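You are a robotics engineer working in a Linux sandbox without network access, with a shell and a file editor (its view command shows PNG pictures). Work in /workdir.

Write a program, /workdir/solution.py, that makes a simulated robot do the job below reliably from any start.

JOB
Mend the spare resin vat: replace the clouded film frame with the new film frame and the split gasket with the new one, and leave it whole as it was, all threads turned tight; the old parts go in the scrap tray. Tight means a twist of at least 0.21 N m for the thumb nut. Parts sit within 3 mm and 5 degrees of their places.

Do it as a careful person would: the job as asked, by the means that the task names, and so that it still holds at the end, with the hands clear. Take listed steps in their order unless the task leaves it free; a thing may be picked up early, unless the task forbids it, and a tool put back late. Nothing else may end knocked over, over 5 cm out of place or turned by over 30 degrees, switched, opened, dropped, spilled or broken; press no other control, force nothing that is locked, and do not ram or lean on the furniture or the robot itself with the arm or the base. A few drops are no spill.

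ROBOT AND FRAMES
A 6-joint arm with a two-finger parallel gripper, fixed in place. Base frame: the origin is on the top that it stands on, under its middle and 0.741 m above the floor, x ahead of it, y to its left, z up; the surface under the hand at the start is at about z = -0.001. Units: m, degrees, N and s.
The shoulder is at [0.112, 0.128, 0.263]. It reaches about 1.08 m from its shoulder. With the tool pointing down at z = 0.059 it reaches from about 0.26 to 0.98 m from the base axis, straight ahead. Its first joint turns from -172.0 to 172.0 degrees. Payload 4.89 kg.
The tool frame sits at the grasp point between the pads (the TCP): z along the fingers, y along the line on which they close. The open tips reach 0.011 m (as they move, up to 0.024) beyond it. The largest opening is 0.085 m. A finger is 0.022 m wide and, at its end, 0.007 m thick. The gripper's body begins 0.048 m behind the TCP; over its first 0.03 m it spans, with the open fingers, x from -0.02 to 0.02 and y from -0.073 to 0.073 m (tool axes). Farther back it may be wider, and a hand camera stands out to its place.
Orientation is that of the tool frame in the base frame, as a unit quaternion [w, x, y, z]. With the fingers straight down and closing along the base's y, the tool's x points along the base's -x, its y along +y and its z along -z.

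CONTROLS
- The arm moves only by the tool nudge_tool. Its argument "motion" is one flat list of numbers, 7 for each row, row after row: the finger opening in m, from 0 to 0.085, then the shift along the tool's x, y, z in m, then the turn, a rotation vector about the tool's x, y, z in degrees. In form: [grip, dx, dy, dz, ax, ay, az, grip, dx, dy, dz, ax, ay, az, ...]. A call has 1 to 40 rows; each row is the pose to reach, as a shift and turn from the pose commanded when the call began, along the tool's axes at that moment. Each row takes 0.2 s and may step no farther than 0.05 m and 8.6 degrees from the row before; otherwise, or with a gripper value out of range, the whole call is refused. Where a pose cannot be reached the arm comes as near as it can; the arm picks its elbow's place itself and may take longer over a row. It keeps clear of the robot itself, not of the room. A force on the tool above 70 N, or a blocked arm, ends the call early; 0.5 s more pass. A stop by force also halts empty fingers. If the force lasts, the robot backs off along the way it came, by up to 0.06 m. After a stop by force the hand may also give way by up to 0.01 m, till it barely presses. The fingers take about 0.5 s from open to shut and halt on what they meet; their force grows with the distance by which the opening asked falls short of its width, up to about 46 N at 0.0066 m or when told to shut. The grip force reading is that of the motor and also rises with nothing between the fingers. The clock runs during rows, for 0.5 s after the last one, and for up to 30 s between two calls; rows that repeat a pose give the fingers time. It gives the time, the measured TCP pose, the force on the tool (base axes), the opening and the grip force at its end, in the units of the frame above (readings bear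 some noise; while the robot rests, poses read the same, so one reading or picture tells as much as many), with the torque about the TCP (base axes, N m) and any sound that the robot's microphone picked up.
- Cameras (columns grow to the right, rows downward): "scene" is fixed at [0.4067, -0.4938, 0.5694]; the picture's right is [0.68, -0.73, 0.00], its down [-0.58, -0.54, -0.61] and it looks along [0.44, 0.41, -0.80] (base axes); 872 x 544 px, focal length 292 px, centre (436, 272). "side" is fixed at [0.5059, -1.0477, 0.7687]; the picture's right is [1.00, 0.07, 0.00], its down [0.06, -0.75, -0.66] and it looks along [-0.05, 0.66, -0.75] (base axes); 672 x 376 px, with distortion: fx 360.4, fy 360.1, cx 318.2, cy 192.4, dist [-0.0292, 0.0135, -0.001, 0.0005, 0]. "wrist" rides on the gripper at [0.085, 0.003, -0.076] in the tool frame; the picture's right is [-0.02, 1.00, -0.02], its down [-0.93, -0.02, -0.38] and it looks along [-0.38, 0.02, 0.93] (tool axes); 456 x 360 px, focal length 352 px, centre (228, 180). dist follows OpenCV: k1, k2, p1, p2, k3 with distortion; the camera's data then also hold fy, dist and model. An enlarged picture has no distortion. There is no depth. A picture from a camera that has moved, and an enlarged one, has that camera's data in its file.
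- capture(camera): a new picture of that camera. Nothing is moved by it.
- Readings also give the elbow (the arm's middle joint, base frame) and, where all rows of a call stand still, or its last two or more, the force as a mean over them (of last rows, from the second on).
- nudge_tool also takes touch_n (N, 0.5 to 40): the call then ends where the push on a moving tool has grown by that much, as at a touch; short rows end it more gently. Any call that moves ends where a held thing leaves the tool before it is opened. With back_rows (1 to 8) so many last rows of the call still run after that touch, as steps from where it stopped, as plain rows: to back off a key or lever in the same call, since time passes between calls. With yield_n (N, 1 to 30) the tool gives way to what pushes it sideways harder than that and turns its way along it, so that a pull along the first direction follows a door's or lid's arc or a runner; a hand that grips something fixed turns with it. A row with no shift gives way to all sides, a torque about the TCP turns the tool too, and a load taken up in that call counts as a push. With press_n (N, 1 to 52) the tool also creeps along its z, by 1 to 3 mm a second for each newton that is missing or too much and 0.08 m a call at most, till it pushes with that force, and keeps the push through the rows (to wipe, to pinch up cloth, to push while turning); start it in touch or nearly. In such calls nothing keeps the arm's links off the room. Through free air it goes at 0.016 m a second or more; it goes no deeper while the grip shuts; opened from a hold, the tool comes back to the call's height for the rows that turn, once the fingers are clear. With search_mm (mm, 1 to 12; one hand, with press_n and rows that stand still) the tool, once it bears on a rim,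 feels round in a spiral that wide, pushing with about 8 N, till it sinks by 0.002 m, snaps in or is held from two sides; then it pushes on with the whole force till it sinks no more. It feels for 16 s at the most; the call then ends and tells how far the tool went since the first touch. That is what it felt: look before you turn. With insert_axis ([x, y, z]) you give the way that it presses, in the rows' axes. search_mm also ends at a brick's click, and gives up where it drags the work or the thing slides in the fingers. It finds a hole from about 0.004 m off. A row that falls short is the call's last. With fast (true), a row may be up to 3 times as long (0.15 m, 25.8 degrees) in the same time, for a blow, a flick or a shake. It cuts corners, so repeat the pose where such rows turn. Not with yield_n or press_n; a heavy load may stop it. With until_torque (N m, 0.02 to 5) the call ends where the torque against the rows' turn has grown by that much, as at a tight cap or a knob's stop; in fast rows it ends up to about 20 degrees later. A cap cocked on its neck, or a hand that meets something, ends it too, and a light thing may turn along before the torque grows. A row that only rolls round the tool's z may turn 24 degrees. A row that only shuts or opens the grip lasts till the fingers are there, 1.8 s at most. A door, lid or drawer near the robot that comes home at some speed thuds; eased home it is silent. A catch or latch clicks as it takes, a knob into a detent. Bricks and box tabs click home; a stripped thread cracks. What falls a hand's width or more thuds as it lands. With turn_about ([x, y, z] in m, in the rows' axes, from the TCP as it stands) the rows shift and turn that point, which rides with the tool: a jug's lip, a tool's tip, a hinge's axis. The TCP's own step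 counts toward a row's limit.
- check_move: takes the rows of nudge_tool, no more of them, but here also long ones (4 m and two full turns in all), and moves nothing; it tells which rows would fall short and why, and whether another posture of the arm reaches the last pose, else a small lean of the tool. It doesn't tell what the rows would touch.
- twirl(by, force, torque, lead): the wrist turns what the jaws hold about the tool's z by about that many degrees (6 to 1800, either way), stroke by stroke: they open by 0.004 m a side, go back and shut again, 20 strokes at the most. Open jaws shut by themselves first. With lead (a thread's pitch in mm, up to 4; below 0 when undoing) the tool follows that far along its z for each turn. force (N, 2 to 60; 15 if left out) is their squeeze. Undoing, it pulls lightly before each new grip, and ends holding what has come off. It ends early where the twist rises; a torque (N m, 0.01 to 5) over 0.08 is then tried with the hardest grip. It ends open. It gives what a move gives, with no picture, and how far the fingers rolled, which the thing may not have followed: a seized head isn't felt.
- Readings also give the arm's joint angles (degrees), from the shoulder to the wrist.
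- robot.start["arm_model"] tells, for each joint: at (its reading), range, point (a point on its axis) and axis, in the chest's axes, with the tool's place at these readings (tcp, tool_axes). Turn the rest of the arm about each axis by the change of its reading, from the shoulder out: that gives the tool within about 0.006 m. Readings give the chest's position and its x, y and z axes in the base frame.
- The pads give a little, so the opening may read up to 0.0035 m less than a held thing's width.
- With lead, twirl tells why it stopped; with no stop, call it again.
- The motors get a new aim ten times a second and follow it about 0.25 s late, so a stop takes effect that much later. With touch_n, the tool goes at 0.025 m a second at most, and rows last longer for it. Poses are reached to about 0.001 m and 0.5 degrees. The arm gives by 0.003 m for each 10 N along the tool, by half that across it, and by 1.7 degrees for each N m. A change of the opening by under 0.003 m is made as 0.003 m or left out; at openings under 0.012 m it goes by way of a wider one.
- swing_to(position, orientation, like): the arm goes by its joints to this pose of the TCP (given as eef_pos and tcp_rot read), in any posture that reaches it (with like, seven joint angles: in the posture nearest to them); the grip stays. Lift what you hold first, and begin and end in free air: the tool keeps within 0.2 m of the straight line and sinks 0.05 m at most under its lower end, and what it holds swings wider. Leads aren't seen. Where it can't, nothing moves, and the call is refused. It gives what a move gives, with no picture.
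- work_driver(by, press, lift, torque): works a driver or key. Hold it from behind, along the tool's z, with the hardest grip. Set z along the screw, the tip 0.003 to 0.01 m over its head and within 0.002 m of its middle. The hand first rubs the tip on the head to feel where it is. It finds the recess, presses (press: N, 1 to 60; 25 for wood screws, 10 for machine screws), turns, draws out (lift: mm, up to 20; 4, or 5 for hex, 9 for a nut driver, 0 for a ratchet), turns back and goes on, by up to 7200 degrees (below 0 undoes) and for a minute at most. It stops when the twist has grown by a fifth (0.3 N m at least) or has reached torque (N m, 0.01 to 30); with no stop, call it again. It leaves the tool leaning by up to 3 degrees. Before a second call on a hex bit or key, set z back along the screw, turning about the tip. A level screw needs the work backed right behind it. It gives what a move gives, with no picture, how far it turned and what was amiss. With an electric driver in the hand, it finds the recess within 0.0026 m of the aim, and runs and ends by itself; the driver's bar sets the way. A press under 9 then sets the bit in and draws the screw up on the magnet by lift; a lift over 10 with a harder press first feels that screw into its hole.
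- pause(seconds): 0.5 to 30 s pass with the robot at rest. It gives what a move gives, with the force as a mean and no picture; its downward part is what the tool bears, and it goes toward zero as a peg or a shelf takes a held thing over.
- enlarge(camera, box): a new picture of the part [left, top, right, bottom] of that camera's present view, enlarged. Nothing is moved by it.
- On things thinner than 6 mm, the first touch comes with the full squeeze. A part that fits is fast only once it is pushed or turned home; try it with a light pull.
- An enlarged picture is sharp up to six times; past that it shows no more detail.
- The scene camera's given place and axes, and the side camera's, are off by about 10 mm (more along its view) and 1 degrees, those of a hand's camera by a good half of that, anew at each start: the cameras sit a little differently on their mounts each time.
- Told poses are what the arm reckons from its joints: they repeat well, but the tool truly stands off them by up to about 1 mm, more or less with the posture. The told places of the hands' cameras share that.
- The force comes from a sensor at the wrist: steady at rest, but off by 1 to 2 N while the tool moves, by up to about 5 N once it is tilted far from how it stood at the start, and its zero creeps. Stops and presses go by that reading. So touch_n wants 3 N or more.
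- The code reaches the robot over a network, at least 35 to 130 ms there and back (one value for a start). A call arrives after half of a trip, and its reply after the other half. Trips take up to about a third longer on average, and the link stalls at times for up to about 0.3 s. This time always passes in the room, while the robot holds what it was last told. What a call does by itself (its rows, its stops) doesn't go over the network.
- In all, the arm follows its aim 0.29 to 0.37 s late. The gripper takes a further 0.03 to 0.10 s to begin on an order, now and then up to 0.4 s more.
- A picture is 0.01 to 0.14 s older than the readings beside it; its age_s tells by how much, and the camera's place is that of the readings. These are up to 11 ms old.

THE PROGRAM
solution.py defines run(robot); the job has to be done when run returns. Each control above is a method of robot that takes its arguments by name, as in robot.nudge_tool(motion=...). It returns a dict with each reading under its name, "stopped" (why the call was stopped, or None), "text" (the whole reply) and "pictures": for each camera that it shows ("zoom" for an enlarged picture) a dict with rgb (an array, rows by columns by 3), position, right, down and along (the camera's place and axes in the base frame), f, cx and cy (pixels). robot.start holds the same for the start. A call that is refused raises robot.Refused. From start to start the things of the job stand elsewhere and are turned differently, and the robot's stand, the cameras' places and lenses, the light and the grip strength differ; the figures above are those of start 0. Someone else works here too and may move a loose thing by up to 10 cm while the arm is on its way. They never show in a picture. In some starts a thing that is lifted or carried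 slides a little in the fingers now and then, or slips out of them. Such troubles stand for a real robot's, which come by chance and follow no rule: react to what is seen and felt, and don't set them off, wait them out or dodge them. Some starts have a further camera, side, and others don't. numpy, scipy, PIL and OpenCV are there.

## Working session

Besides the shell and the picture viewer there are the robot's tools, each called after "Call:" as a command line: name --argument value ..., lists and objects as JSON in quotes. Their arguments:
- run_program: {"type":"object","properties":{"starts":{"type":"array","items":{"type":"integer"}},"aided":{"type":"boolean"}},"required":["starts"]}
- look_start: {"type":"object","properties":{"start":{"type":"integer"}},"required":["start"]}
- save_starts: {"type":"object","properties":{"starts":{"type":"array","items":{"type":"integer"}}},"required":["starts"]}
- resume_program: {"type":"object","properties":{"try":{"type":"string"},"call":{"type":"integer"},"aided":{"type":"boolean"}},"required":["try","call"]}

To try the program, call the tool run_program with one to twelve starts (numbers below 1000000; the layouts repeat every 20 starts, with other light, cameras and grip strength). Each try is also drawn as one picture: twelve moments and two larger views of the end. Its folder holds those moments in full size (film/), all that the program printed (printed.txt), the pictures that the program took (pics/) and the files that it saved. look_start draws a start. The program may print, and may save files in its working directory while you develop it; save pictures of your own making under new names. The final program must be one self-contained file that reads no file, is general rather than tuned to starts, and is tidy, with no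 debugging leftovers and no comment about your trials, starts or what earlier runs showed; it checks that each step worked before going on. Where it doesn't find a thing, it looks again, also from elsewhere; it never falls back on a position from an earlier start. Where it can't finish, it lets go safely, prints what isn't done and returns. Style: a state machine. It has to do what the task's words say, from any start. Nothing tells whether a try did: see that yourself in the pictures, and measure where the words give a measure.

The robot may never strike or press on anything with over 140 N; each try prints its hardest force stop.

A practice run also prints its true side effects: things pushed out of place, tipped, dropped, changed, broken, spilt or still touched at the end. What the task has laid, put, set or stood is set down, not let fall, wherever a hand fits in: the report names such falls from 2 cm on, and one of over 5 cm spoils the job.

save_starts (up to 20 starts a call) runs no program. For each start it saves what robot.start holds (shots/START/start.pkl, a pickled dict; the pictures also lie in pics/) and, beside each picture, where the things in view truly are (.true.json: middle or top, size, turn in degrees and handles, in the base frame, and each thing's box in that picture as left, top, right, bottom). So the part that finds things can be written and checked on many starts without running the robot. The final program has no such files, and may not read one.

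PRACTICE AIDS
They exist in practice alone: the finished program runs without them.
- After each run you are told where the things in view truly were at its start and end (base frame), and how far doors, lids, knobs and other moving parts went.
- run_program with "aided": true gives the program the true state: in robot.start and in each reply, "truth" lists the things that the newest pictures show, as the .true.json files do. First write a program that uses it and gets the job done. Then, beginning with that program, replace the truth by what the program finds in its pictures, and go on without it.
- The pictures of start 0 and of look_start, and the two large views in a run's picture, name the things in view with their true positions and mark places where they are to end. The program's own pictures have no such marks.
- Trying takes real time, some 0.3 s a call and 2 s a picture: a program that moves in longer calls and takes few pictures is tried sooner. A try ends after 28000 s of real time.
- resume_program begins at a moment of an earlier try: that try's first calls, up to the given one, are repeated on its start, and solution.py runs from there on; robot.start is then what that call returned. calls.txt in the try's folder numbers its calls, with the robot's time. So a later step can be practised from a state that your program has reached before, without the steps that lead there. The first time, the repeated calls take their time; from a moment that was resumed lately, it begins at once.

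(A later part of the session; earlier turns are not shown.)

```bash
cd /workdir && cat tmp/pert.py; echo -----; cat dev.py; cat py
```

```text
from dev import *
import multiprocessing as mp
FakeRobot.check_move=lambda s,motion:{}
P=lambda p:(*(p[:2,3]*1000).round().astype(int).tolist(),round(yaw_of(p)))
def one(r):
    rng=np.random.default_rng(1); out=[]; n=0
    seen=set()
    for f in states(r):
        j=state(f); b=j.bench; h=j.hand
        name,act,*a=j.states[j.state]
        if act.__name__ not in('put_on','screw_on') or j.state in seen: continue
        seen.add(j.state); part=a[0]; p0=part.place; h.held=None
        for k in range(16):
            a=k*np.pi/8+rng.uniform(0,.7); part.place=pose(rng.uniform(.07,.1)*np.array([np.cos(a),np.sin(a),0]))@p0
            if b.room([o for o in b.parts if o is not part],apply(part.place,b.scale*part.shape.points[None])).min()<=0 and STAND.query(part.place[:3,3])[0]>.15: continue
            if b.room_from([o for o in b.parts if o is not part],apply(part.place,b.scale*part.shape.points)).min()<=0: continue
            n+=1
            try:
                g,goal=h.plan(part,[(0,b.seat(part)@yawed(t)) for t in range(0,360,90 if part.shape.round else 180)])
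                gap=j.arm.gap(part.place@g)
                if gap<.005: out.append(f"   tight {part.name} {P(p0)}->{P(part.place)} gap {gap:.3f}")
            except Setback: out.append(f"   NOWAY {part.name} {P(p0)}->{P(part.place)}")
    return f"{r} {n} tested"+''.join('\n'+o for o in out)
R={}
for d in sorted(glob.glob('runs/03[34]_*')+glob.glob('runs/046_*')):
    r=os.path.basename(d)
    if len(states(r))>=12 and 'mended' in open(d+'/printed.txt').read(): R[int(r.split('start')[1])%20]=r
with mp.Pool(8) as p:
    for o in p.imap(one,[R[k] for k in sorted(R)]): print(o,flush=True)
-----
import json,glob,os,sys,pickle,time
exec(''.join(open(f).read() for f in sorted(glob.glob('/workdir/src/*.py'))))
from PIL import Image
np.set_printoptions(suppress=True,precision=4,linewidth=200)
def load(f):
    p=json.load(open(f[:-4]+'.json')); p['rgb']=np.array(Image.open(f).convert('RGB')); v=View(p); v.file=f; v.raw=p['rgb']; return v
def layout(n):
    T={}
    for d in glob.glob('/workdir/shots/*'):
        if int(d.split('/')[-1])%20!=n%20: continue
        for f in glob.glob(d+'/pics/*.true.json'):
            for t in json.load(open(f))['things']:
                if 'centre' in t or t['name'] not in T: T[t['name']]=t
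                if t['name']=='thumb nut': T.setdefault('nuts',set()).add(tuple(t['centre']))
    return T
def draw(v,items,k=3,crop=True):
    im=cv2.resize(v.raw,None,fx=k,fy=k,interpolation=cv2.INTER_CUBIC); allp=[]
    for shape,s,fr in items:
        pts=shape.edges(apply(inverse(fr),v.frame[:3,3])/s)[0]
        for p in v.project(apply(fr,s*pts)):
            q=(p+.5)*k-.5; cv2.circle(im,tuple(int(round(x)) for x in q),1,(0,255,0),-1); allp.append(q)
    if crop and allp:
        a=np.maximum(np.min(allp,0)-20,0).astype(int); b=(np.max(allp,0)+20).astype(int); im=im[a[1]:b[1],a[0]:b[0]]
    return im
def sheet(ims,cols,out='/workdir/tmp/m.png'):
    w=max(i.shape[1] for i in ims); h=max(i.shape[0] for i in ims); M=np.zeros((h*((len(ims)+cols-1)//cols),w*cols,3),np.uint8)
    for k,i in enumerate(ims): M[k//cols*h:k//cols*h+i.shape[0],k%cols*w:k%cols*w+i.shape[1]]=i if i.ndim==3 else i[...,None]
    Image.fromarray(M).save(out)
def hide_fingers(v):
    # nominal mount, for offline use
    M=np.eye(4); M[:3]=np.array([[-0.02,1,-0.02],[-0.93,-0.02,-0.38],[-0.38,0.02,0.93],[0.085,0.003,-0.076]]).T
    tool=v.frame@inverse(M)
    for sd in(1,-1): v.hide(apply(tool,list(itertools.product((-.03,.022),(sd*.033,sd*.09),(-.03,.018)))))
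    return v
def sides(shape,s,f,vs,reach=4):
    "median outward residual in mm for each straight run of the outline"
    D={}
    for v in vs:
        pts,edges,across,_=match_edges(shape,s,f,v,v.frame,reach)
        idx=cKDTree(shape.points).query(pts)[1]; nr=shape.normals[idx]
        p0=v.project(apply(f,s*pts)); g=np.sum((v.project(apply(f,s*(pts+.001*nr)))-p0)*across,1)
        for p,n,r in zip(pts,nr,np.sum((edges-p0)*across,1)/g):
            key=('r',round(float(p[2]*1000),1)) if shape.round or 0.01<abs(n[0])<.99 else ('xy'[int(abs(n[1])>.5)],round(float(p@n*1000),1),round(float(p[2]*1000),1))
            D.setdefault(key,[]).append(r)
    return {k:(round(float(np.median(r)),2),len(r)) for k,r in sorted(D.items()) if len(r)>9}
def true_s(T): return (T['new gasket']['size'][0]+T['vat carrier']['size'][0]+T['dust cover']['size'][0]+T['vat carrier']['size'][1]+T['new gasket']['size'][1])/(.203+.2107+.1376+.1207+.117)
import io
class FakeRobot:
    class Refused(Exception): pass
def state(f):
    CL={c.__name__:c for c in (Job,Arm,Bench,Hand,Part,Shape,Solid,View)}
    class U(pickle.Unpickler):
        def persistent_load(s,k): return FakeRobot() if k=='robot' else CL.get(k) or globals()[k]
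    return U(open(f,'rb')).load()
def states(run): return sorted(glob.glob(f'/workdir/runs/{run}/state_*.pkl'),key=lambda f:int(f.split('_')[-1][:-4]))
def wrists(run,E=None):
    vs=[hide_fingers(load(f)) for f in sorted(glob.glob(f'/workdir/runs/{run}/pics/*wrist.png'),key=lambda f:int(os.path.basename(f).split('_')[0]))[1:]]
    if E is not None:
        for v in vs: v.frame=v.frame@E
    return vs
def case(f):
    c=pickle.load(open(f,'rb')); vs=[]
    for rgb,valid,frame,lens in c['views']:
        v=View.__new__(View); v.rgb=rgb.astype(np.float32); v.valid=valid.astype(np.float32); v.frame=frame; v.lens=lens; v.raw=np.clip(v.rgb*200,0,255).astype(np.uint8); vs.append(v)
    R=FakeRobot(); R.start=pickle.load(open('/workdir/shots/10/start.pkl','rb')); b=Bench(R,Arm(R)); b.scale=c['scale']; b.table=c['table']
    for p,pl in zip(b.parts,c['places']): p.place=pl
    b.stack=[b.parts[i] for i in c['stack']]
    return b,b.parts[c['i']],vs,c
def cases(pat): return sorted(glob.glob(f'/workdir/runs/{pat}/case_*.pkl'),key=lambda f:(f.split('/')[-2],int(f.split('_')[-1][:-4])))
def cerr(b,part,place,t):
    if place is None or t is None: return None
    return np.append((apply(place,(0,0,b.scale*part.shape.height/2))-t['centre'])*1000,0 if part.shape.round else wrap(yaw_of(place)-t['yaw'],180)).round(1)
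def plan_view(b,extra=(),k=4):
    im=cv2.resize(np.uint8((b.open_table>0)*200+30),None,fx=k,fy=k,interpolation=0); im=np.dstack([im]*3)
    P=lambda p:np.round(((np.array(p)-b.map[0,0])[...,:2]/MAP_CELL+.5)*k).astype(np.int32)
    C=dict(red=(255,60,0),blue=(0,80,255),black=(0,0,0),grey=(120,120,120),yellow=(200,160,0),brown=(120,80,0))
    for sh,pl,c in [(p.shape,p.place,C[p.shape.colour]) for p in b.parts]+[(s,p,(0,170,0)) for s,p in extra]:
        for q in P(apply(pl,b.scale*sh.points)): cv2.circle(im,tuple(q.tolist()),1,c,-1)
    for r in (.36,.9,1.0): cv2.circle(im,tuple(P(SHOULDER).tolist()),int(r/MAP_CELL*k),(0,200,200))
    return im[::-1][20*k:-20*k,20*k:-20*k].copy()
#!/bin/bash
PYTHONPATH=$PYTHONPATH:/workdir exec python3 "$@"
```

Call:
run_program --starts '[265,266,268,270,273,277,278,279,285,288,291,292]'

```text
start 265: the program ran to its end; ended at 1143 s after 807 calls; force stops 0; side effects: spare vat nut0 on the floor; vat scrap was pushed out of place; picture: runs/050_start265/film.png
truly, at the start (base frame, m): vat carrier middle [0.501, -0.125, 0.024], turned -9.0 degrees; new film frame middle [0.344, -0.032, 0.004], turned -7.0 degrees; new gasket middle [0.363, 0.117, 0.004], turned -7.0 degrees; vat body middle [0.501, -0.125, 0.026], turned -9.0 degrees; dust cover middle [0.502, -0.125, 0.049], turned -9.0 degrees; thumb nut middle [0.416, -0.111, 0.053], turned -43.0 degrees; thumb nut middle [0.587, -0.138, 0.05], turned -9.0 degrees; clouded film frame middle [0.501, -0.125, 0.015], turned -9.0 degrees; split gasket middle [0.501, -0.125, 0.018], turned -9.0 degrees; scrap tray top [0.863, -0.032, -0.003], turned 4.0 degrees; leaflet middle [0.655, 0.295, 0.131], turned -7.0 degrees
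truly, at the end (base frame, m): vat carrier middle [0.865, -0.106, 0.023], turned 27.0 degrees; new film frame middle [0.866, -0.106, 0.014], turned 27.0 degrees; new gasket middle [0.865, -0.107, 0.017], turned 27.0 degrees; vat body middle [0.865, -0.106, 0.025], turned 27.0 degrees; dust cover middle [0.186, 0.36, 0.006], turned -9.0 degrees; thumb nut middle [0.433, -1.15, -0.738], turned 46.0 degrees; thumb nut middle [0.69, 0.05, 0.002], turned -53.0 degrees; clouded film frame middle [1.038, -0.029, 0.025], turned -84.0 degrees; split gasket middle [1.091, 0.042, 0.008], turned 9.0 degrees; scrap tray top [1.096, -0.02, -0.003], turned 9.0 degrees; leaflet middle [0.655, 0.295, 0.131], turned -7.0 degrees
Stopped: the thumb nut is not to be seen. Not done: tighten the first nut, tighten the second nut, put the vat back, fit the cover, check the work.
['379:something is in the way of the split gasket', '387:something is in the way of the split gasket', '395:something is in the way of the split gasket', '673:the thumb nut is not to be seen', '706:the thumb nut is not to be seen', '739:the thumb nut is not to be seen', '772:the thumb nut is not to be seen', '805:the thumb nut is not to be seen']

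start 266: the program ran to its end; ended at 1085 s after 739 calls; force stops 0; side effects: none; picture: runs/050_start266/film.png
truly, at the start (base frame, m): vat carrier middle [0.633, 0.363, 0.023], turned -137.0 degrees; new film frame middle [0.853, 0.51, 0.003], turned -170.0 degrees; new gasket middle [0.878, 0.362, 0.003], turned -170.0 degrees; vat body middle [0.633, 0.363, 0.025], turned -137.0 degrees; dust cover middle [0.633, 0.363, 0.048], turned -137.0 degrees; thumb nut middle [0.698, 0.424, 0.05], turned -137.0 degrees; thumb nut middle [0.569, 0.301, 0.05], turned -5.0 degrees; clouded film frame middle [0.633, 0.363, 0.013], turned -137.0 degrees; split gasket middle [0.633, 0.363, 0.016], turned -137.0 degrees; scrap tray top [0.252, 0.314, -0.004], turned 177.0 degrees; scrap tray middle [0.252, 0.314, 0.007], turned 177.0 degrees; leaflet middle [0.682, 0.086, 0.123], turned -152.0 degrees
truly, at the end (base frame, m): vat carrier middle [0.633, 0.361, 0.023], turned -137.0 degrees; new film frame middle [0.633, 0.361, 0.013], turned -137.0 degrees; new gasket middle [0.633, 0.361, 0.016], turned -137.0 degrees; vat body middle [0.634, 0.362, 0.025], turned -137.0 degrees; dust cover middle [0.633, 0.362, 0.048], turned -136.0 degrees; thumb nut middle [0.698, 0.422, 0.05], turned -111.0 degrees; thumb nut middle [0.568, 0.301, 0.05], turned 26.0 degrees; clouded film frame middle [0.256, 0.374, 0.007], turned -3.0 degrees; split gasket middle [0.248, 0.252, 0.007], turned -3.0 degrees; scrap tray top [0.252, 0.314, -0.004], turned 177.0 degrees; scrap tray middle [0.252, 0.314, 0.007], turned 177.0 degrees
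The vat is mended.

start 268: the program ran to its end; ended at 1136 s after 798 calls; force stops 0; side effects: none; picture: runs/050_start268/film.png
truly, at the start (base frame, m): vat carrier middle [0.283, -0.506, 0.022], turned -48.0 degrees; new film frame middle [0.216, -0.326, 0.001], turned -44.0 degrees; new gasket middle [0.32, -0.218, 0.001], turned -44.0 degrees; vat body middle [0.283, -0.506, 0.024], turned -48.0 degrees; dust cover middle [0.283, -0.507, 0.047], turned -48.0 degrees; thumb nut middle [0.224, -0.443, 0.05], turned 112.0 degrees; thumb nut middle [0.342, -0.571, 0.048], turned -48.0 degrees; clouded film frame middle [0.283, -0.506, 0.013], turned -48.0 degrees; split gasket middle [0.283, -0.506, 0.016], turned -48.0 degrees; scrap tray top [0.574, -0.627, -0.005], turned -32.0 degrees; leaflet middle [0.616, -0.206, 0.124], turned -33.0 degrees
truly, at the end (base frame, m): vat carrier middle [0.283, -0.505, 0.02], turned -48.0 degrees; new film frame middle [0.283, -0.505, 0.011], turned 132.0 degrees; new gasket middle [0.282, -0.505, 0.014], turned -48.0 degrees; vat body middle [0.283, -0.504, 0.022], turned -48.0 degrees; dust cover middle [0.283, -0.505, 0.045], turned -48.0 degrees; thumb nut middle [0.224, -0.441, 0.047], turned 111.0 degrees; thumb nut middle [0.341, -0.569, 0.047], turned -62.0 degrees; clouded film frame middle [0.606, -0.577, 0.005], turned -32.0 degrees; split gasket middle [0.543, -0.678, 0.005], turned -32.0 degrees; scrap tray top [0.574, -0.627, -0.005], turned -32.0 degrees; scrap tray middle [0.574, -0.627, 0.005], turned -32.0 degrees
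The vat is mended.
['718:the fingers did not get the dust cover']

start 270: the program ran to its end; ended at 1074 s after 696 calls; force stops 0; side effects: none; picture: runs/050_start270/film.png
truly, at the start (base frame, m): vat carrier middle [0.589, 0.155, 0.028], turned 39.0 degrees; new film frame middle [0.348, 0.106, 0.008], turned 25.0 degrees; new gasket middle [0.285, 0.242, 0.008], turned 25.0 degrees; vat body middle [0.589, 0.155, 0.03], turned 39.0 degrees; dust cover middle [0.589, 0.155, 0.054], turned 39.0 degrees; thumb nut middle [0.52, 0.099, 0.056], turned 39.0 degrees; thumb nut middle [0.659, 0.211, 0.056], turned -10.0 degrees; clouded film frame middle [0.589, 0.155, 0.019], turned 39.0 degrees; split gasket middle [0.589, 0.155, 0.022], turned 39.0 degrees; scrap tray top [0.841, 0.317, 0.002], turned 11.0 degrees; leaflet middle [0.52, 0.593, 0.135], turned 15.0 degrees
truly, at the end (base frame, m): vat carrier middle [0.587, 0.156, 0.028], turned 38.0 degrees; new film frame middle [0.586, 0.156, 0.019], turned 38.0 degrees; new gasket middle [0.587, 0.156, 0.022], turned 38.0 degrees; vat body middle [0.587, 0.155, 0.03], turned 37.0 degrees; dust cover middle [0.586, 0.155, 0.054], turned 37.0 degrees; thumb nut middle [0.517, 0.101, 0.056], turned 34.0 degrees; thumb nut middle [0.658, 0.211, 0.056], turned 7.0 degrees; clouded film frame middle [0.855, 0.257, 0.012], turned 11.0 degrees; split gasket middle [0.829, 0.378, 0.012], turned 11.0 degrees; scrap tray top [0.842, 0.317, 0.002], turned 11.0 degrees; scrap tray middle [0.842, 0.317, 0.012], turned 11.0 degrees
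The vat is mended.

start 273: the program ran to its end; ended at 1082 s after 705 calls; force stops 0; side effects: none; picture: runs/050_start273/film.png
truly, at the start (base frame, m): vat carrier middle [0.16, -0.665, 0.029], turned 119.0 degrees; new film frame middle [0.239, -0.873, 0.009], turned 99.0 degrees; new gasket middle [0.091, -0.895, 0.009], turned 99.0 degrees; vat body middle [0.16, -0.665, 0.031], turned 119.0 degrees; dust cover middle [0.16, -0.665, 0.054], turned 119.0 degrees; thumb nut middle [0.204, -0.742, 0.057], turned 108.0 degrees; thumb nut middle [0.117, -0.587, 0.057], turned 155.0 degrees; clouded film frame middle [0.16, -0.665, 0.02], turned 119.0 degrees; split gasket middle [0.16, -0.665, 0.022], turned 119.0 degrees; scrap tray top [0.182, -0.282, 0.003], turned 99.0 degrees
truly, at the end (base frame, m): vat carrier middle [0.16, -0.664, 0.029], turned 119.0 degrees; new film frame middle [0.16, -0.664, 0.02], turned -62.0 degrees; new gasket middle [0.16, -0.664, 0.022], turned 118.0 degrees; vat body middle [0.161, -0.664, 0.031], turned 119.0 degrees; dust cover middle [0.16, -0.664, 0.054], turned 119.0 degrees; thumb nut middle [0.203, -0.741, 0.056], turned -80.0 degrees; thumb nut middle [0.118, -0.586, 0.056], turned -68.0 degrees; clouded film frame middle [0.242, -0.272, 0.013], turned -81.0 degrees; split gasket middle [0.121, -0.291, 0.013], turned 99.0 degrees; scrap tray top [0.182, -0.282, 0.003], turned 99.0 degrees; scrap tray middle [0.182, -0.282, 0.013], turned 99.0 degrees
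The vat is mended.

start 277: the program ran to its end; ended at 734 s after 484 calls; force stops 0; side effects: none; picture: runs/050_start277/film.png
truly, at the start (base frame, m): vat carrier middle [0.621, 0.143, 0.022], turned -159.0 degrees; new film frame middle [0.894, 0.155, 0.002], turned -173.0 degrees; new gasket middle [0.914, 0.007, 0.002], turned -173.0 degrees; vat body middle [0.621, 0.143, 0.025], turned -159.0 degrees; dust cover middle [0.621, 0.143, 0.049], turned -159.0 degrees; thumb nut middle [0.707, 0.176, 0.053], turned 116.0 degrees; thumb nut middle [0.534, 0.11, 0.053], turned 126.0 degrees; clouded film frame middle [0.621, 0.143, 0.013], turned -159.0 degrees; split gasket middle [0.621, 0.143, 0.016], turned -159.0 degrees; scrap tray top [0.299, 0.159, -0.005], turned 169.0 degrees; leaflet middle [0.45, -0.172, 0.12], turned 167.0 degrees; scrap tray middle [0.299, 0.159, 0.006], turned 169.0 degrees
truly, at the end (base frame, m): vat carrier middle [0.584, 0.143, 0.022], turned -152.0 degrees; new film frame middle [0.583, 0.143, 0.013], turned -152.0 degrees; new gasket middle [0.887, 0.122, 0.002], turned -160.0 degrees; vat body middle [0.666, 0.005, 0.008], turned -159.0 degrees; dust cover middle [0.551, 0.26, 0.004], turned -159.0 degrees; thumb nut middle [0.477, 0.084, 0.0], turned 10.0 degrees; thumb nut middle [0.5, 0.03, 0.0], turned 71.0 degrees; clouded film frame middle [0.286, 0.095, 0.006], turned -11.0 degrees; split gasket middle [0.31, 0.221, 0.006], turned 169.0 degrees; scrap tray top [0.298, 0.159, -0.005], turned 169.0 degrees
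Stopped: something is in the way of the new gasket. Not done: fit the new gasket, fit the body, tighten the first nut, tighten the second nut, put the vat back, fit the cover, check the work.
['444:the new gasket does not go into its seat', '452:something is in the way of the new gasket', '459:something is in the way of the new gasket', '466:something is in the way of the new gasket', '473:something is in the way of the new gasket', '480:something is in the way of the new gasket']

start 278: the program ran to its end; ended at 1037 s after 735 calls; force stops 0; side effects: none; picture: runs/050_start278/film.png
truly, at the start (base frame, m): vat carrier middle [0.119, -0.628, 0.027], turned 120.0 degrees; new film frame middle [0.158, -0.901, 0.008], turned 98.0 degrees; new gasket middle [0.009, -0.924, 0.008], turned 98.0 degrees; vat body middle [0.119, -0.628, 0.03], turned 120.0 degrees; dust cover middle [0.119, -0.628, 0.052], turned 120.0 degrees; thumb nut middle [0.162, -0.703, 0.054], turned 120.0 degrees; thumb nut middle [0.075, -0.553, 0.054], turned 120.0 degrees; clouded film frame middle [0.119, -0.628, 0.018], turned 120.0 degrees; split gasket middle [0.119, -0.628, 0.021], turned 120.0 degrees; scrap tray top [0.126, -0.298, 0.002], turned 83.0 degrees; scrap tray middle [0.126, -0.298, 0.012], turned 83.0 degrees
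truly, at the end (base frame, m): vat carrier middle [0.118, -0.627, 0.027], turned 120.0 degrees; new film frame middle [0.117, -0.628, 0.018], turned 120.0 degrees; new gasket middle [0.118, -0.628, 0.021], turned 120.0 degrees; vat body middle [0.117, -0.627, 0.03], turned 120.0 degrees; dust cover middle [0.117, -0.627, 0.052], turned 121.0 degrees; thumb nut middle [0.161, -0.702, 0.054], turned -145.0 degrees; thumb nut middle [0.074, -0.552, 0.054], turned -169.0 degrees; clouded film frame middle [0.186, -0.306, 0.012], turned -97.0 degrees; split gasket middle [0.067, -0.291, 0.012], turned 83.0 degrees; scrap tray top [0.126, -0.299, 0.002], turned 83.0 degrees; scrap tray middle [0.126, -0.299, 0.012], turned 83.0 degrees
The vat is mended.

start 279: the program ran to its end; ended at 1036 s after 678 calls; force stops 0; side effects: none; picture: runs/050_start279/film.png
truly, at the start (base frame, m): vat carrier middle [0.395, -0.533, 0.028], turned 103.0 degrees; new film frame middle [0.443, -0.802, 0.008], turned 91.0 degrees; new gasket middle [0.293, -0.805, 0.008], turned 91.0 degrees; vat body middle [0.395, -0.533, 0.03], turned 103.0 degrees; dust cover middle [0.395, -0.533, 0.054], turned 103.0 degrees; thumb nut middle [0.416, -0.621, 0.057], turned 175.0 degrees; thumb nut middle [0.373, -0.444, 0.057], turned 30.0 degrees; clouded film frame middle [0.395, -0.533, 0.018], turned 103.0 degrees; split gasket middle [0.395, -0.533, 0.021], turned 103.0 degrees; scrap tray top [0.244, -0.228, 0.001], turned 101.0 degrees; scrap tray middle [0.244, -0.228, 0.011], turned 101.0 degrees
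truly, at the end (base frame, m): vat carrier middle [0.394, -0.532, 0.028], turned 104.0 degrees; new film frame middle [0.394, -0.532, 0.018], turned 104.0 degrees; new gasket middle [0.394, -0.532, 0.021], turned 104.0 degrees; vat body middle [0.393, -0.532, 0.03], turned 104.0 degrees; dust cover middle [0.394, -0.532, 0.054], turned 104.0 degrees; thumb nut middle [0.416, -0.62, 0.056], turned -24.0 degrees; thumb nut middle [0.373, -0.444, 0.056], turned -143.0 degrees; clouded film frame middle [0.231, -0.165, 0.011], turned 11.0 degrees; split gasket middle [0.256, -0.29, 0.011], turned 11.0 degrees; scrap tray top [0.242, -0.226, 0.001], turned 101.0 degrees; scrap tray middle [0.242, -0.226, 0.011], turned 101.0 degrees
The vat is mended.

start 285: the program ran to its end; ended at 692 s after 474 calls; force stops 0; side effects: none; picture: runs/050_start285/film.png
truly, at the start (base frame, m): vat carrier middle [0.501, -0.125, 0.024], turned -9.0 degrees; new film frame middle [0.344, -0.032, 0.004], turned -7.0 degrees; new gasket middle [0.363, 0.117, 0.004], turned -7.0 degrees; vat body middle [0.501, -0.125, 0.026], turned -9.0 degrees; dust cover middle [0.502, -0.125, 0.049], turned -9.0 degrees; thumb nut middle [0.416, -0.111, 0.053], turned -43.0 degrees; thumb nut middle [0.587, -0.138, 0.05], turned -9.0 degrees; clouded film frame middle [0.501, -0.125, 0.015], turned -9.0 degrees; split gasket middle [0.501, -0.125, 0.018], turned -9.0 degrees; scrap tray top [0.863, -0.032, -0.003], turned 4.0 degrees; leaflet middle [0.655, 0.295, 0.131], turned -7.0 degrees
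truly, at the end (base frame, m): vat carrier middle [0.57, -0.028, 0.023], turned -10.0 degrees; new film frame middle [0.344, -0.031, 0.004], turned -7.0 degrees; new gasket middle [0.363, 0.117, 0.004], turned -7.0 degrees; vat body middle [0.85, 0.072, 0.016], turned 6.0 degrees; dust cover middle [0.146, 0.374, 0.006], turned -9.0 degrees; thumb nut middle [0.707, 0.041, 0.005], turned -79.0 degrees; thumb nut middle [0.468, 0.104, 0.004], turned -1.0 degrees; clouded film frame middle [0.814, -0.032, 0.03], turned 95.0 degrees; split gasket middle [0.858, 0.029, 0.008], turned 5.0 degrees; scrap tray top [0.863, -0.032, -0.003], turned 4.0 degrees; scrap tray middle [0.863, -0.032, 0.009], turned 4.0 degrees; leaflet middle [0.655, 0.295, 0.131], turned -7.0 degrees
Stopped: something is in the way of the clouded frame. Not done: scrap the clouded frame, fit the new frame, fit the new gasket, fit the body, tighten the first nut, tighten the second nut, put the vat back, fit the cover, check the work.
['430:something is in the way of the clouded frame', '438:something is in the way of the clouded frame', '445:something is in the way of the clouded frame', '453:something is in the way of the clouded frame', '460:something is in the way of the clouded frame', '468:something is in the way of the clouded frame']

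start 288: the simulator could not run this start; take another

start 291: the program ran to its end; ended at 1170 s after 809 calls; force stops 2, the hardest at 114 N; side effects: none; picture: runs/050_start291/film.png
truly, at the start (base frame, m): vat carrier middle [0.323, 0.08, 0.039], turned -28.0 degrees; new film frame middle [0.312, 0.129, 0.01], turned 10.0 degrees; new gasket middle [0.287, 0.277, 0.01], turned 9.0 degrees; vat body middle [0.324, 0.08, 0.043], turned -27.0 degrees; dust cover middle [0.325, 0.081, 0.067], turned -28.0 degrees; thumb nut middle [0.242, 0.125, 0.066], turned 35.0 degrees; thumb nut middle [0.404, 0.039, 0.072], turned -28.0 degrees; clouded film frame middle [0.324, 0.079, 0.031], turned -27.0 degrees; split gasket middle [0.324, 0.079, 0.034], turned -27.0 degrees; scrap tray top [0.817, 0.278, 0.003], turned -5.0 degrees
truly, at the end (base frame, m): vat carrier middle [0.323, 0.078, 0.03], turned -28.0 degrees; new film frame middle [0.323, 0.078, 0.021], turned -28.0 degrees; new gasket middle [0.324, 0.077, 0.024], turned -28.0 degrees; vat body middle [0.324, 0.078, 0.032], turned -28.0 degrees; dust cover middle [0.324, 0.078, 0.057], turned -28.0 degrees; thumb nut middle [0.242, 0.12, 0.059], turned 76.0 degrees; thumb nut middle [0.405, 0.035, 0.059], turned -20.0 degrees; clouded film frame middle [0.823, 0.344, 0.014], turned -5.0 degrees; split gasket middle [0.811, 0.216, 0.014], turned -5.0 degrees; scrap tray top [0.817, 0.278, 0.003], turned -5.0 degrees; scrap tray middle [0.817, 0.278, 0.014], turned -5.0 degrees
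The vat is mended.

start 292: the program ran to its end; ended at 1232 s after 1068 calls; force stops 0; side effects: none; picture: runs/050_start292/film.png
truly, at the start (base frame, m): vat carrier middle [0.182, 0.4, 0.036], turned 60.0 degrees; new film frame middle [0.129, 0.285, 0.015], turned 64.0 degrees; new gasket middle [-0.006, 0.352, 0.011], turned 60.0 degrees; vat body middle [0.181, 0.401, 0.038], turned 60.0 degrees; dust cover middle [0.179, 0.403, 0.061], turned 60.0 degrees; thumb nut middle [0.135, 0.323, 0.065], turned 24.0 degrees; thumb nut middle [0.225, 0.48, 0.064], turned -63.0 degrees; clouded film frame middle [0.182, 0.4, 0.026], turned 60.0 degrees; split gasket middle [0.182, 0.4, 0.029], turned 60.0 degrees; scrap tray top [0.449, 0.762, 0.004], turned 37.0 degrees; leaflet middle [0.083, 0.824, 0.128], turned 59.0 degrees
truly, at the end (base frame, m): vat carrier middle [0.172, 0.412, 0.031], turned 60.0 degrees; new film frame middle [0.172, 0.413, 0.021], turned 60.0 degrees; new gasket middle [0.173, 0.413, 0.024], turned 60.0 degrees; vat body middle [0.172, 0.413, 0.033], turned 60.0 degrees; dust cover middle [0.171, 0.413, 0.057], turned 60.0 degrees; thumb nut middle [0.128, 0.334, 0.059], turned -98.0 degrees; thumb nut middle [0.217, 0.491, 0.059], turned 68.0 degrees; clouded film frame middle [0.485, 0.715, 0.015], turned 37.0 degrees; split gasket middle [0.41, 0.814, 0.015], turned 37.0 degrees; scrap tray top [0.449, 0.763, 0.004], turned 37.0 degrees; scrap tray middle [0.449, 0.763, 0.016], turned 37.0 degrees
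The vat is mended.
```

```bash
cd /workdir; for s in 265 285; do echo == $s; ./lg 050_start$s 0 440 'STATE|SETBACK|RECOVER|found|plan|lowered|tray|green|survey' | cut -c1-170 | head -70; done
```

```text
== 265
[0 0s] STATE look the bench over
[67 58s] spot green [(0.83, '(860.5,-32.1,-7.3 y4.0 t0.0)')]
[67 58s] spot green [(0.97, '(856.5,-32.1,-7.3 y4.0 t0.0)')]
[67 58s] fit green 20 (865.1,-30.0,-7.3 y4.3 t0.0) scale [0.9633 1.0244] sup 0.96
[67 58s] survey s 0.9766 table -0.0073 E (6.0,2.0,-3.1 y0.1 t0.5) leaflet [0.6045 0.2746 0.1357] [] [] 
[67 58s] STATE take the cover off
[81 79s] found dust cover (501.1,-124.5,34.7 y171.1 t0.0) 
[83 79s] plan dust cover grip (0.0,0.0,36.7 y0.0 t0.0) goal (185.0,360.0,-7.3 y171.1 t0.0) strain [0.0, 0.0]
[96 105s] lowered dust cover -0.5
[98 107s] STATE stand the vat free
[106 120s] found vat body (500.5,-124.3,8.3 y170.9 t0.0) 
[113 130s] found new frame (343.8,-31.8,-7.3 y173.0 t0.0) 
[115 130s] plan vat body grip (43.9,40.5,42.1 y0.0 t0.0) goal (570.0,-25.0,8.3 y171.1 t0.0) strain [0.0, 0.0]
[145 170s] found vat body (571.7,-25.0,8.3 y170.3 t0.0) 
[151 176s] found new frame (343.8,-31.4,-7.3 y173.1 t0.0) 
[151 176s] STATE take the first nut off
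[161 188s] found vat body (571.8,-24.9,8.3 y170.4 t0.0) 
[168 196s] found thumb nut (486.2,-11.0,40.5 y171.1 t0.0) 
[170 196s] plan thumb nut grip (0.0,-0.0,29.4 y-90.0 t0.0) goal (486.2,-11.0,40.5 y171.1 t0.0) strain [0.0, 0.0]
[222 272s] plan thumb nut grip (0.0,-0.0,29.4 y-90.0 t0.0) goal (705.0,-30.0,-7.3 y-76.8 t0.0) strain [np.float64(0.89), 0.0]
[225 283s] lowered thumb nut -0.6
[227 286s] STATE take the second nut off
[237 297s] found vat body (571.6,-25.0,8.3 y170.5 t0.0) 
[244 306s] found thumb nut (657.1,-39.8,40.5 y171.1 t0.0) 
[246 306s] plan thumb nut grip (-0.0,0.0,29.4 y90.0 t0.0) goal (657.1,-39.8,40.5 y171.1 t0.0) strain [0.0, 0.0]
[305 397s] plan thumb nut grip (-0.0,0.0,29.4 y90.0 t0.0) goal (690.0,50.0,-7.3 y-28.7 t0.0) strain [np.float64(0.9), 0.0]
[309 412s] lowered thumb nut 0.7
[311 414s] STATE take the body off
[321 425s] found vat body (571.6,-24.7,8.3 y170.5 t0.0) 
[323 425s] plan vat body grip (0.0,40.5,42.1 y0.0 t0.0) goal (590.0,120.0,-7.3 y170.5 t0.0) strain [0.0, 0.0]
[334 449s] lowered vat body 0.0
[336 452s] STATE scrap the split gasket
[342 458s] spot green [(0.96, '(861.1,-30.0,-7.3 y4.0 t0.0)')]
[342 458s] fit green 2 (863.1,-30.4,-7.3 y4.3 t0.0) scale [0.9658 1.0249] sup 0.9
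[342 458s] tray (863.1,-30.4,-7.3 y4.3 t0.0) None
[363 484s] found split gasket (569.2,-23.1,30.3 y172.2 t14.2) 
[365 484s] plan split gasket grip (-38.1,-54.7,30.4 y0.0 t0.0) goal (867.6,-90.3,-4.3 y-175.7 t0.0) strain [0.0, 0.0]
[379 507s] lowered split gasket 55.2
[379 507s] SETBACK scrap something is in the way of the split gasket
[379 507s] RECOVER
[382 509s] plan split gasket grip (-38.1,-54.7,30.4 y0.0 t0.0) goal (858.6,29.5,-4.3 y-175.7 t0.0) strain [0.0, 0.0]
[387 518s] lowered split gasket 27.9
[387 518s] SETBACK recover something is in the way of the split gasket
[387 518s] RECOVER
[390 522s] plan split gasket grip (-38.1,-54.7,30.4 y0.0 t0.0) goal (867.6,-90.3,-4.3 y-175.7 t0.0) strain [0.0, 0.0]
[395 528s] lowered split gasket 58.7
[395 528s] SETBACK recover something is in the way of the split gasket
[395 528s] RECOVER
[398 530s] plan split gasket grip (-38.1,-54.7,30.4 y0.0 t0.0) goal (858.6,29.5,-4.3 y-175.7 t0.0) strain [0.0, 0.0]
[402 538s] lowered split gasket 15.5
[404 541s] STATE scrap the split gasket
[410 547s] spot green [(0.89, '(1099.1,-22.4,-7.3 y8.0 t0.0)')]
[410 547s] fit green 2 (1105.3,-17.1,-7.3 y8.6 t0.0) scale [0.9689 1.0265] sup 0.94
[410 547s] tray (1105.3,-17.1,-7.3 y8.6 t0.0) None
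[431 572s] found split gasket (860.7,27.9,-0.9 y-175.4 t6.8) 
[433 572s] plan split gasket grip (48.1,54.7,32.7 y180.0 t24.0) goal (1096.4,42.3,-4.3 y-171.4 t0.0) strain [np.float64(0.58), np.float64(1.5)]
== 285
[0 0s] STATE look the bench over
[67 61s] spot green [(0.85, '(856.0,-32.0,-7.5 y4.0 t0.0)')]
[67 61s] spot green [(0.96, '(856.0,-32.0,-7.5 y4.0 t0.0)')]
[67 61s] fit green 20 (863.7,-29.6,-7.5 y4.3 t0.0) scale [0.9622 1.0266] sup 0.99
[67 61s] survey s 0.98 table -0.0075 E (1.7,0.2,3.2 y0.6 t0.4) leaflet [0.541 0.2833 0.1334] [] [] 
[67 61s] STATE take the cover off
[81 84s] found dust cover (500.7,-124.3,34.6 y171.1 t0.0) 
[83 84s] plan dust cover grip (0.0,0.0,36.8 y0.0 t0.0) goal (144.0,373.0,-7.5 y171.1 t0.0) strain [0.0, 0.0]
[96 112s] lowered dust cover -1.0
[98 115s] STATE stand the vat free
[106 128s] found vat body (500.6,-123.9,8.1 y170.9 t0.0) 
[113 138s] found new frame (343.7,-31.7,-7.5 y172.9 t0.0) 
[115 138s] plan vat body grip (44.1,40.7,42.1 y0.0 t0.0) goal (569.0,-27.0,8.1 y171.1 t0.0) strain [0.0, 0.0]
[159 200s] found vat body (570.5,-25.2,5.1 y170.2 t5.6) 
[166 209s] found new frame (343.5,-31.4,-7.5 y173.0 t0.0) 
[166 209s] STATE take the first nut off
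[176 222s] found vat body (570.1,-26.6,8.1 y170.3 t0.0) 
[183 231s] found thumb nut (484.8,-13.3,40.5 y170.2 t0.0) 
[185 231s] plan thumb nut grip (-0.0,0.0,29.4 y90.0 t0.0) goal (484.8,-13.3,40.5 y170.2 t0.0) strain [0.0, 0.0]
[237 314s] plan thumb nut grip (-0.0,0.0,29.4 y90.0 t0.0) goal (689.0,48.0,-7.5 y-32.3 t0.0) strain [np.float64(0.9), 0.0]
[241 330s] lowered thumb nut -0.5
[243 332s] STATE take the second nut off
[253 344s] found vat body (570.0,-26.7,8.1 y170.3 t0.0) 
[260 353s] found thumb nut (655.2,-42.1,40.5 y170.2 t0.0) 
[262 353s] plan thumb nut grip (-0.0,0.0,29.4 y90.0 t0.0) goal (655.2,-42.1,40.5 y170.2 t0.0) strain [0.0, 0.0]
[322 455s] plan thumb nut grip (-0.0,0.0,29.4 y90.0 t0.0) goal (489.0,93.0,-7.5 y61.1 t0.0) strain [np.float64(0.91), 0.0]
[326 468s] lowered thumb nut 0.3
[328 471s] STATE take the body off
[338 483s] found vat body (569.5,-26.7,8.1 y170.3 t0.0) 
[340 483s] plan vat body grip (0.0,40.7,42.1 y0.0 t0.0) goal (599.0,128.0,-7.5 y170.3 t0.0) strain [0.0, 0.0]
[352 510s] lowered vat body 10.6
[354 513s] STATE scrap the split gasket
[360 519s] spot green [(0.96, '(863.7,-29.6,-7.5 y4.0 t0.0)')]
[360 519s] fit green 2 (862.6,-30.9,-7.5 y4.3 t0.0) scale [0.9699 1.0239] sup 0.97
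[360 519s] tray (862.6,-30.9,-7.5 y4.3 t0.0) None
[381 547s] found split gasket (593.7,82.5,-0.8 y168.7 t5.4) 
[383 547s] plan split gasket grip (38.2,54.9,30.4 y0.0 t0.0) goal (858.1,29.2,-4.5 y-175.7 t0.0) strain [0.0, 0.0]
[395 572s] lowered split gasket -0.4
[403 581s] spot green [(0.96, '(862.6,-30.9,-7.5 y4.0 t0.0)')]
[403 581s] fit green 2 (862.4,-30.7,-7.5 y4.3 t0.0) scale [0.9707 1.0237] sup 0.98
[403 581s] tray (862.4,-30.7,-7.5 y4.3 t0.0) None
[403 581s] STATE scrap the clouded frame
[409 588s] spot green [(0.96, '(862.4,-30.7,-7.5 y4.0 t0.0)')]
[409 588s] fit green 2 (862.6,-30.5,-7.5 y4.3 t0.0) scale [0.97 1.0242] sup 0.98
[409 588s] tray (862.6,-30.5,-7.5 y4.3 t0.0) None
[416 598s] found clouded frame (569.7,-27.9,2.3 y170.3 t0.0) 
[418 598s] plan clouded frame grip (0.0,-54.9,30.4 y0.0 t0.0) goal (867.1,-90.6,-4.5 y-175.7 t0.0) strain [0.0, 0.0]
[430 622s] lowered clouded frame 32.9
[430 622s] SETBACK scrap something is in the way of the clouded frame
[430 622s] RECOVER
[433 625s] plan clouded frame grip (0.0,-54.9,30.4 y0.0 t0.0) goal (922.7,-26.0,-4.5 y-85.7 t0.0) strain [0.0, 0.0]
[438 635s] lowered clouded frame 32.9
[438 635s] SETBACK recover something is in the way of the clouded frame
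[438 635s] RECOVER
```

```bash
cd /workdir && ./lg 050_start265 322 336 | cut -c1-190; echo; ./lg 050_start265 364 380 | cut -c1-190; echo; ./lg 050_start285 339 354| cut -c1-190; cat mc.py; python3 mc.py 050_start265 4 340 364
```

```text
[323 425s] plan vat body grip (0.0,40.5,42.1 y0.0 t0.0) goal (590.0,120.0,-7.3 y170.5 t0.0) strain [0.0, 0.0]
[325 431s] . n 12 [0.5648, -0.065, 0.1133] j6 -13.2 F [0.2, -0.1, 0.8] T [0.01, 0.03, -0.01] w 0.0181 
[326 432s] . n 1 [0.5649, -0.0654, 0.0803] j6 -13.2 F [0.0, -0.3, 0.3] T [0.05, 0.02, -0.01] w 0.0181 
[327 433s] . p 0 {'seconds': 0.5} [0.5648, -0.0653, 0.0803] j6 -13.2 F [-0.01, -0.34, 0.45] T [0.06, 0.01, -0.01] w 0.0181 
[328 435s] . n 8 {'touch_n': 6} [0.5649, -0.0652, 0.0504] j6 -13.2 F [0.3, -0.3, 0.5] T [0.05, 0.06, 0.01] w 0.0181 
[329 436s] . n 1 [0.5649, -0.0653, 0.0503] j6 -13.2 F [0.01, -0.76, 0.91] T [0.07, 0.19, -0.02] w 0.0084 
[330 438s] . n 1 [0.565, -0.0653, 0.0516] j6 -13.1 F [0.3, -0.3, -1.5] T [-0.06, 0.02, -0.02] w 0.0084 
[331 443s] . n 16 {'touch_n': 10} [0.5647, -0.0653, 0.1129] j6 -13.2 F [0.1, -0.7, -3.6] T [-0.05, 0.02, -0.03] w 0.0084 
[333 444s] . n 4 [0.5832, 0.0808, 0.1134] j6 3.5 F [-0.1, -0.4, -3.6] T [-0.06, 0.02, -0.02] w 0.0084 
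[334 449s] . n 22 {'touch_n': 7} [0.5829, 0.0802, 0.0348] j6 3.3 F [-0.1, -0.6, -2.1] T [-0.05, -0.06, -0.04] w 0.0084 TOUCH r22
[334 449s] lowered vat body 0.0
[335 450s] . n 1 [0.5829, 0.0802, 0.0347] j6 3.3 F [-0.08, -0.36, -0.19] T [0.06, 0.0, -0.02] w 0.0189 
[336 452s] . n 3 [0.5834, 0.0806, 0.1004] j6 3.3 F [0.1, -0.3, -0.7] T [0.05, 0.04, -0.04] w 0.0189 
[336 452s] STATE scrap the split gasket

[365 484s] plan split gasket grip (-38.1,-54.7,30.4 y0.0 t0.0) goal (867.6,-90.3,-4.3 y-175.7 t0.0) strain [0.0, 0.0]
[367 489s] . n 13 [0.6062, 0.0271, 0.109] j6 -4.1 F [0.8, -0.1, 1.0] T [0.02, 0.17, -0.05] w 0.0149 
[368 490s] . n 1 [0.5982, 0.0285, 0.0983] j6 -3.9 F [1.0, 0.3, 1.1] T [-0.04, 0.19, -0.05] w 0.0149 
[369 491s] . p 0 {'seconds': 0.5} [0.5982, 0.0285, 0.0983] j6 -3.9 F [1.06, 0.39, 1.16] T [-0.02, 0.2, -0.05] w 0.0149 
[370 493s] . n 8 {'touch_n': 6} [0.6062, 0.027, 0.0692] j6 -3.9 F [0.9, 0.2, 1.4] T [-0.02, 0.19, -0.06] w 0.0149 
[371 494s] . n 1 [0.6062, 0.027, 0.0693] j6 -3.9 F [0.71, 0.3, 1.54] T [0.02, 0.17, -0.05] w 0.0049 
[372 496s] . n 8 [0.6148, 0.0263, 0.0652] j6 -2.1 F [-4.6, 5.1, 10.3] T [-0.54, -0.35, -0.11] w 0.0065 
[373 497s] . n 1 [0.6151, 0.0258, 0.0654] j6 -2.0 F [-4.0, 4.2, 8.4] T [-0.44, -0.31, -0.11] w 0.0065 
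[374 500s] . n 10 {'touch_n': 7} [0.6148, 0.025, 0.1014] j6 -2.5 F [-0.7, -0.1, -0.9] T [0.08, -0.06, -0.05] w 0.0049 
[376 502s] . n 8 [0.8998, -0.0333, 0.1011] j6 -14.7 F [-6.4, 0.7, 0.9] T [0.01, 0.48, -0.51] w 0.0049 heard: thud, thud, thud, thud
[377 504s] . n 22 {'touch_n': 4} [0.9008, -0.034, 0.0951] j6 -14.6 F [-4.0, -0.4, -2.6] T [0.15, -0.02, -0.22] w 0.0049 TOUCH r4
[378 506s] . n 21 {'touch_n': 4} [0.9005, -0.0329, 0.0817] j6 -14.5 F [-0.3, 0.8, -0.1] T [0.08, 0.03, -0.15] w 0.0049 TOUCH r6
[379 507s] . n 17 {'touch_n': 4} [0.9006, -0.033, 0.0812] j6 -14.4 F [0.5, 1.7, -0.2] T [0.09, 0.03, -0.18] w 0.0049 TOUCH r3
[379 507s] lowered split gasket 55.2
[379 507s] SETBACK scrap something is in the way of the split gasket
[379 507s] RECOVER
[380 508s] . n 1 [0.9004, -0.0332, 0.0824] j6 -14.6 F [-1.9, 1.3, -0.3] T [0.06, 0.18, -0.29] w 0.0049 

[340 483s] plan vat body grip (0.0,40.7,42.1 y0.0 t0.0) goal (599.0,128.0,-7.5 y170.3 t0.0) strain [0.0, 0.0]
[342 490s] . n 12 [0.5626, -0.0668, 0.113] j6 -13.1 F [-0.2, -0.3, 0.0] T [0.05, -0.04, 0.02] w 0.0185 
[343 491s] . n 1 [0.563, -0.067, 0.0805] j6 -13.1 F [-0.3, 0.1, -1.1] T [-0.03, -0.05, 0.02] w 0.0185 
[344 492s] . p 0 {'seconds': 0.5} [0.5628, -0.0669, 0.0803] j6 -13.1 F [-0.28, 0.01, -0.81] T [0.02, -0.05, 0.02] w 0.0185 
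[345 494s] . n 8 {'touch_n': 6} [0.5627, -0.0668, 0.0504] j6 -13.1 F [-0.5, -0.2, -0.6] T [0.03, -0.06, 0.01] w 0.0185 
[346 495s] . n 1 [0.5627, -0.0668, 0.0503] j6 -13.1 F [-0.42, -0.47, -0.68] T [0.04, -0.08, -0.01] w 0.0084 
[347 497s] . n 1 [0.5624, -0.0669, 0.0511] j6 -13.0 F [-0.4, -0.2, -2.6] T [-0.15, -0.04, 0.02] w 0.0084 
[348 502s] . n 16 {'touch_n': 10} [0.5623, -0.0666, 0.113] j6 -12.9 F [-0.9, -0.4, -4.1] T [-0.16, -0.17, -0.03] w 0.0084 
[350 504s] . n 5 [0.5914, 0.0886, 0.112] j6 4.9 F [-0.3, -0.3, -3.8] T [-0.09, -0.03, 0.01] w 0.0084 
[351 509s] . n 22 {'touch_n': 7} [0.5914, 0.0878, 0.0452] j6 4.9 F [0.3, -0.6, -3.1] T [-0.05, 0.02, 0.01] w 0.0084 TOUCH r19
[352 510s] . n 6 {'touch_n': 7} [0.5915, 0.0877, 0.0452] j6 4.9 F [0.1, -0.3, -3.1] T [-0.05, -0.02, 0.01] w 0.0084 TOUCH r3
[352 510s] lowered vat body 10.6
[353 511s] . n 1 [0.5914, 0.0877, 0.0452] j6 4.9 F [-0.12, -0.3, -1.35] T [0.05, -0.04, 0.02] w 0.0187 
[354 513s] . n 3 [0.5916, 0.0878, 0.1002] j6 4.9 F [-0.6, 0.1, -1.9] T [-0.01, -0.09, -0.01] w 0.0187 
[354 513s] STATE scrap the split gasket
"""mc.py RUN cols from to [step] -> tmp/m.png : pictures taken between these call numbers"""
import sys,glob,os,re
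from PIL import Image,ImageDraw
run,cols,a,b,*st=sys.argv[1:]; cols=int(cols)
calls=[int(l.split()[0]) for l in open(f'runs/{run}/calls.txt') if 'capture' in l or 'enlarge' in l]
pics=sorted([p for p in glob.glob(f'runs/{run}/pics/*.png') if not os.path.basename(p).startswith('000')],key=lambda f:int(os.path.basename(f).split('_')[0]))
n=min(len(calls),len(pics)); sel=[(c,p) for c,p in zip(calls[-n:],pics[-n:]) if int(a)<=c<=int(b)][::int(st[0]) if st else 1]
ims=[]
for c,p in sel:
    i=Image.open(p).convert('RGB'); i.thumbnail((456,360)); ImageDraw.Draw(i).text((3,3),str(c)+' '+os.path.basename(p),fill=(255,255,0)); ims.append(i)
w=max(i.width for i in ims);h=max(i.height for i in ims)
M=Image.new('RGB',(w*cols,h*((len(ims)+cols-1)//cols)))
for k,i in enumerate(ims): M.paste(i,(k%cols*w,k//cols*h))
M.save('tmp/m.png'); print(len(ims))
7
```

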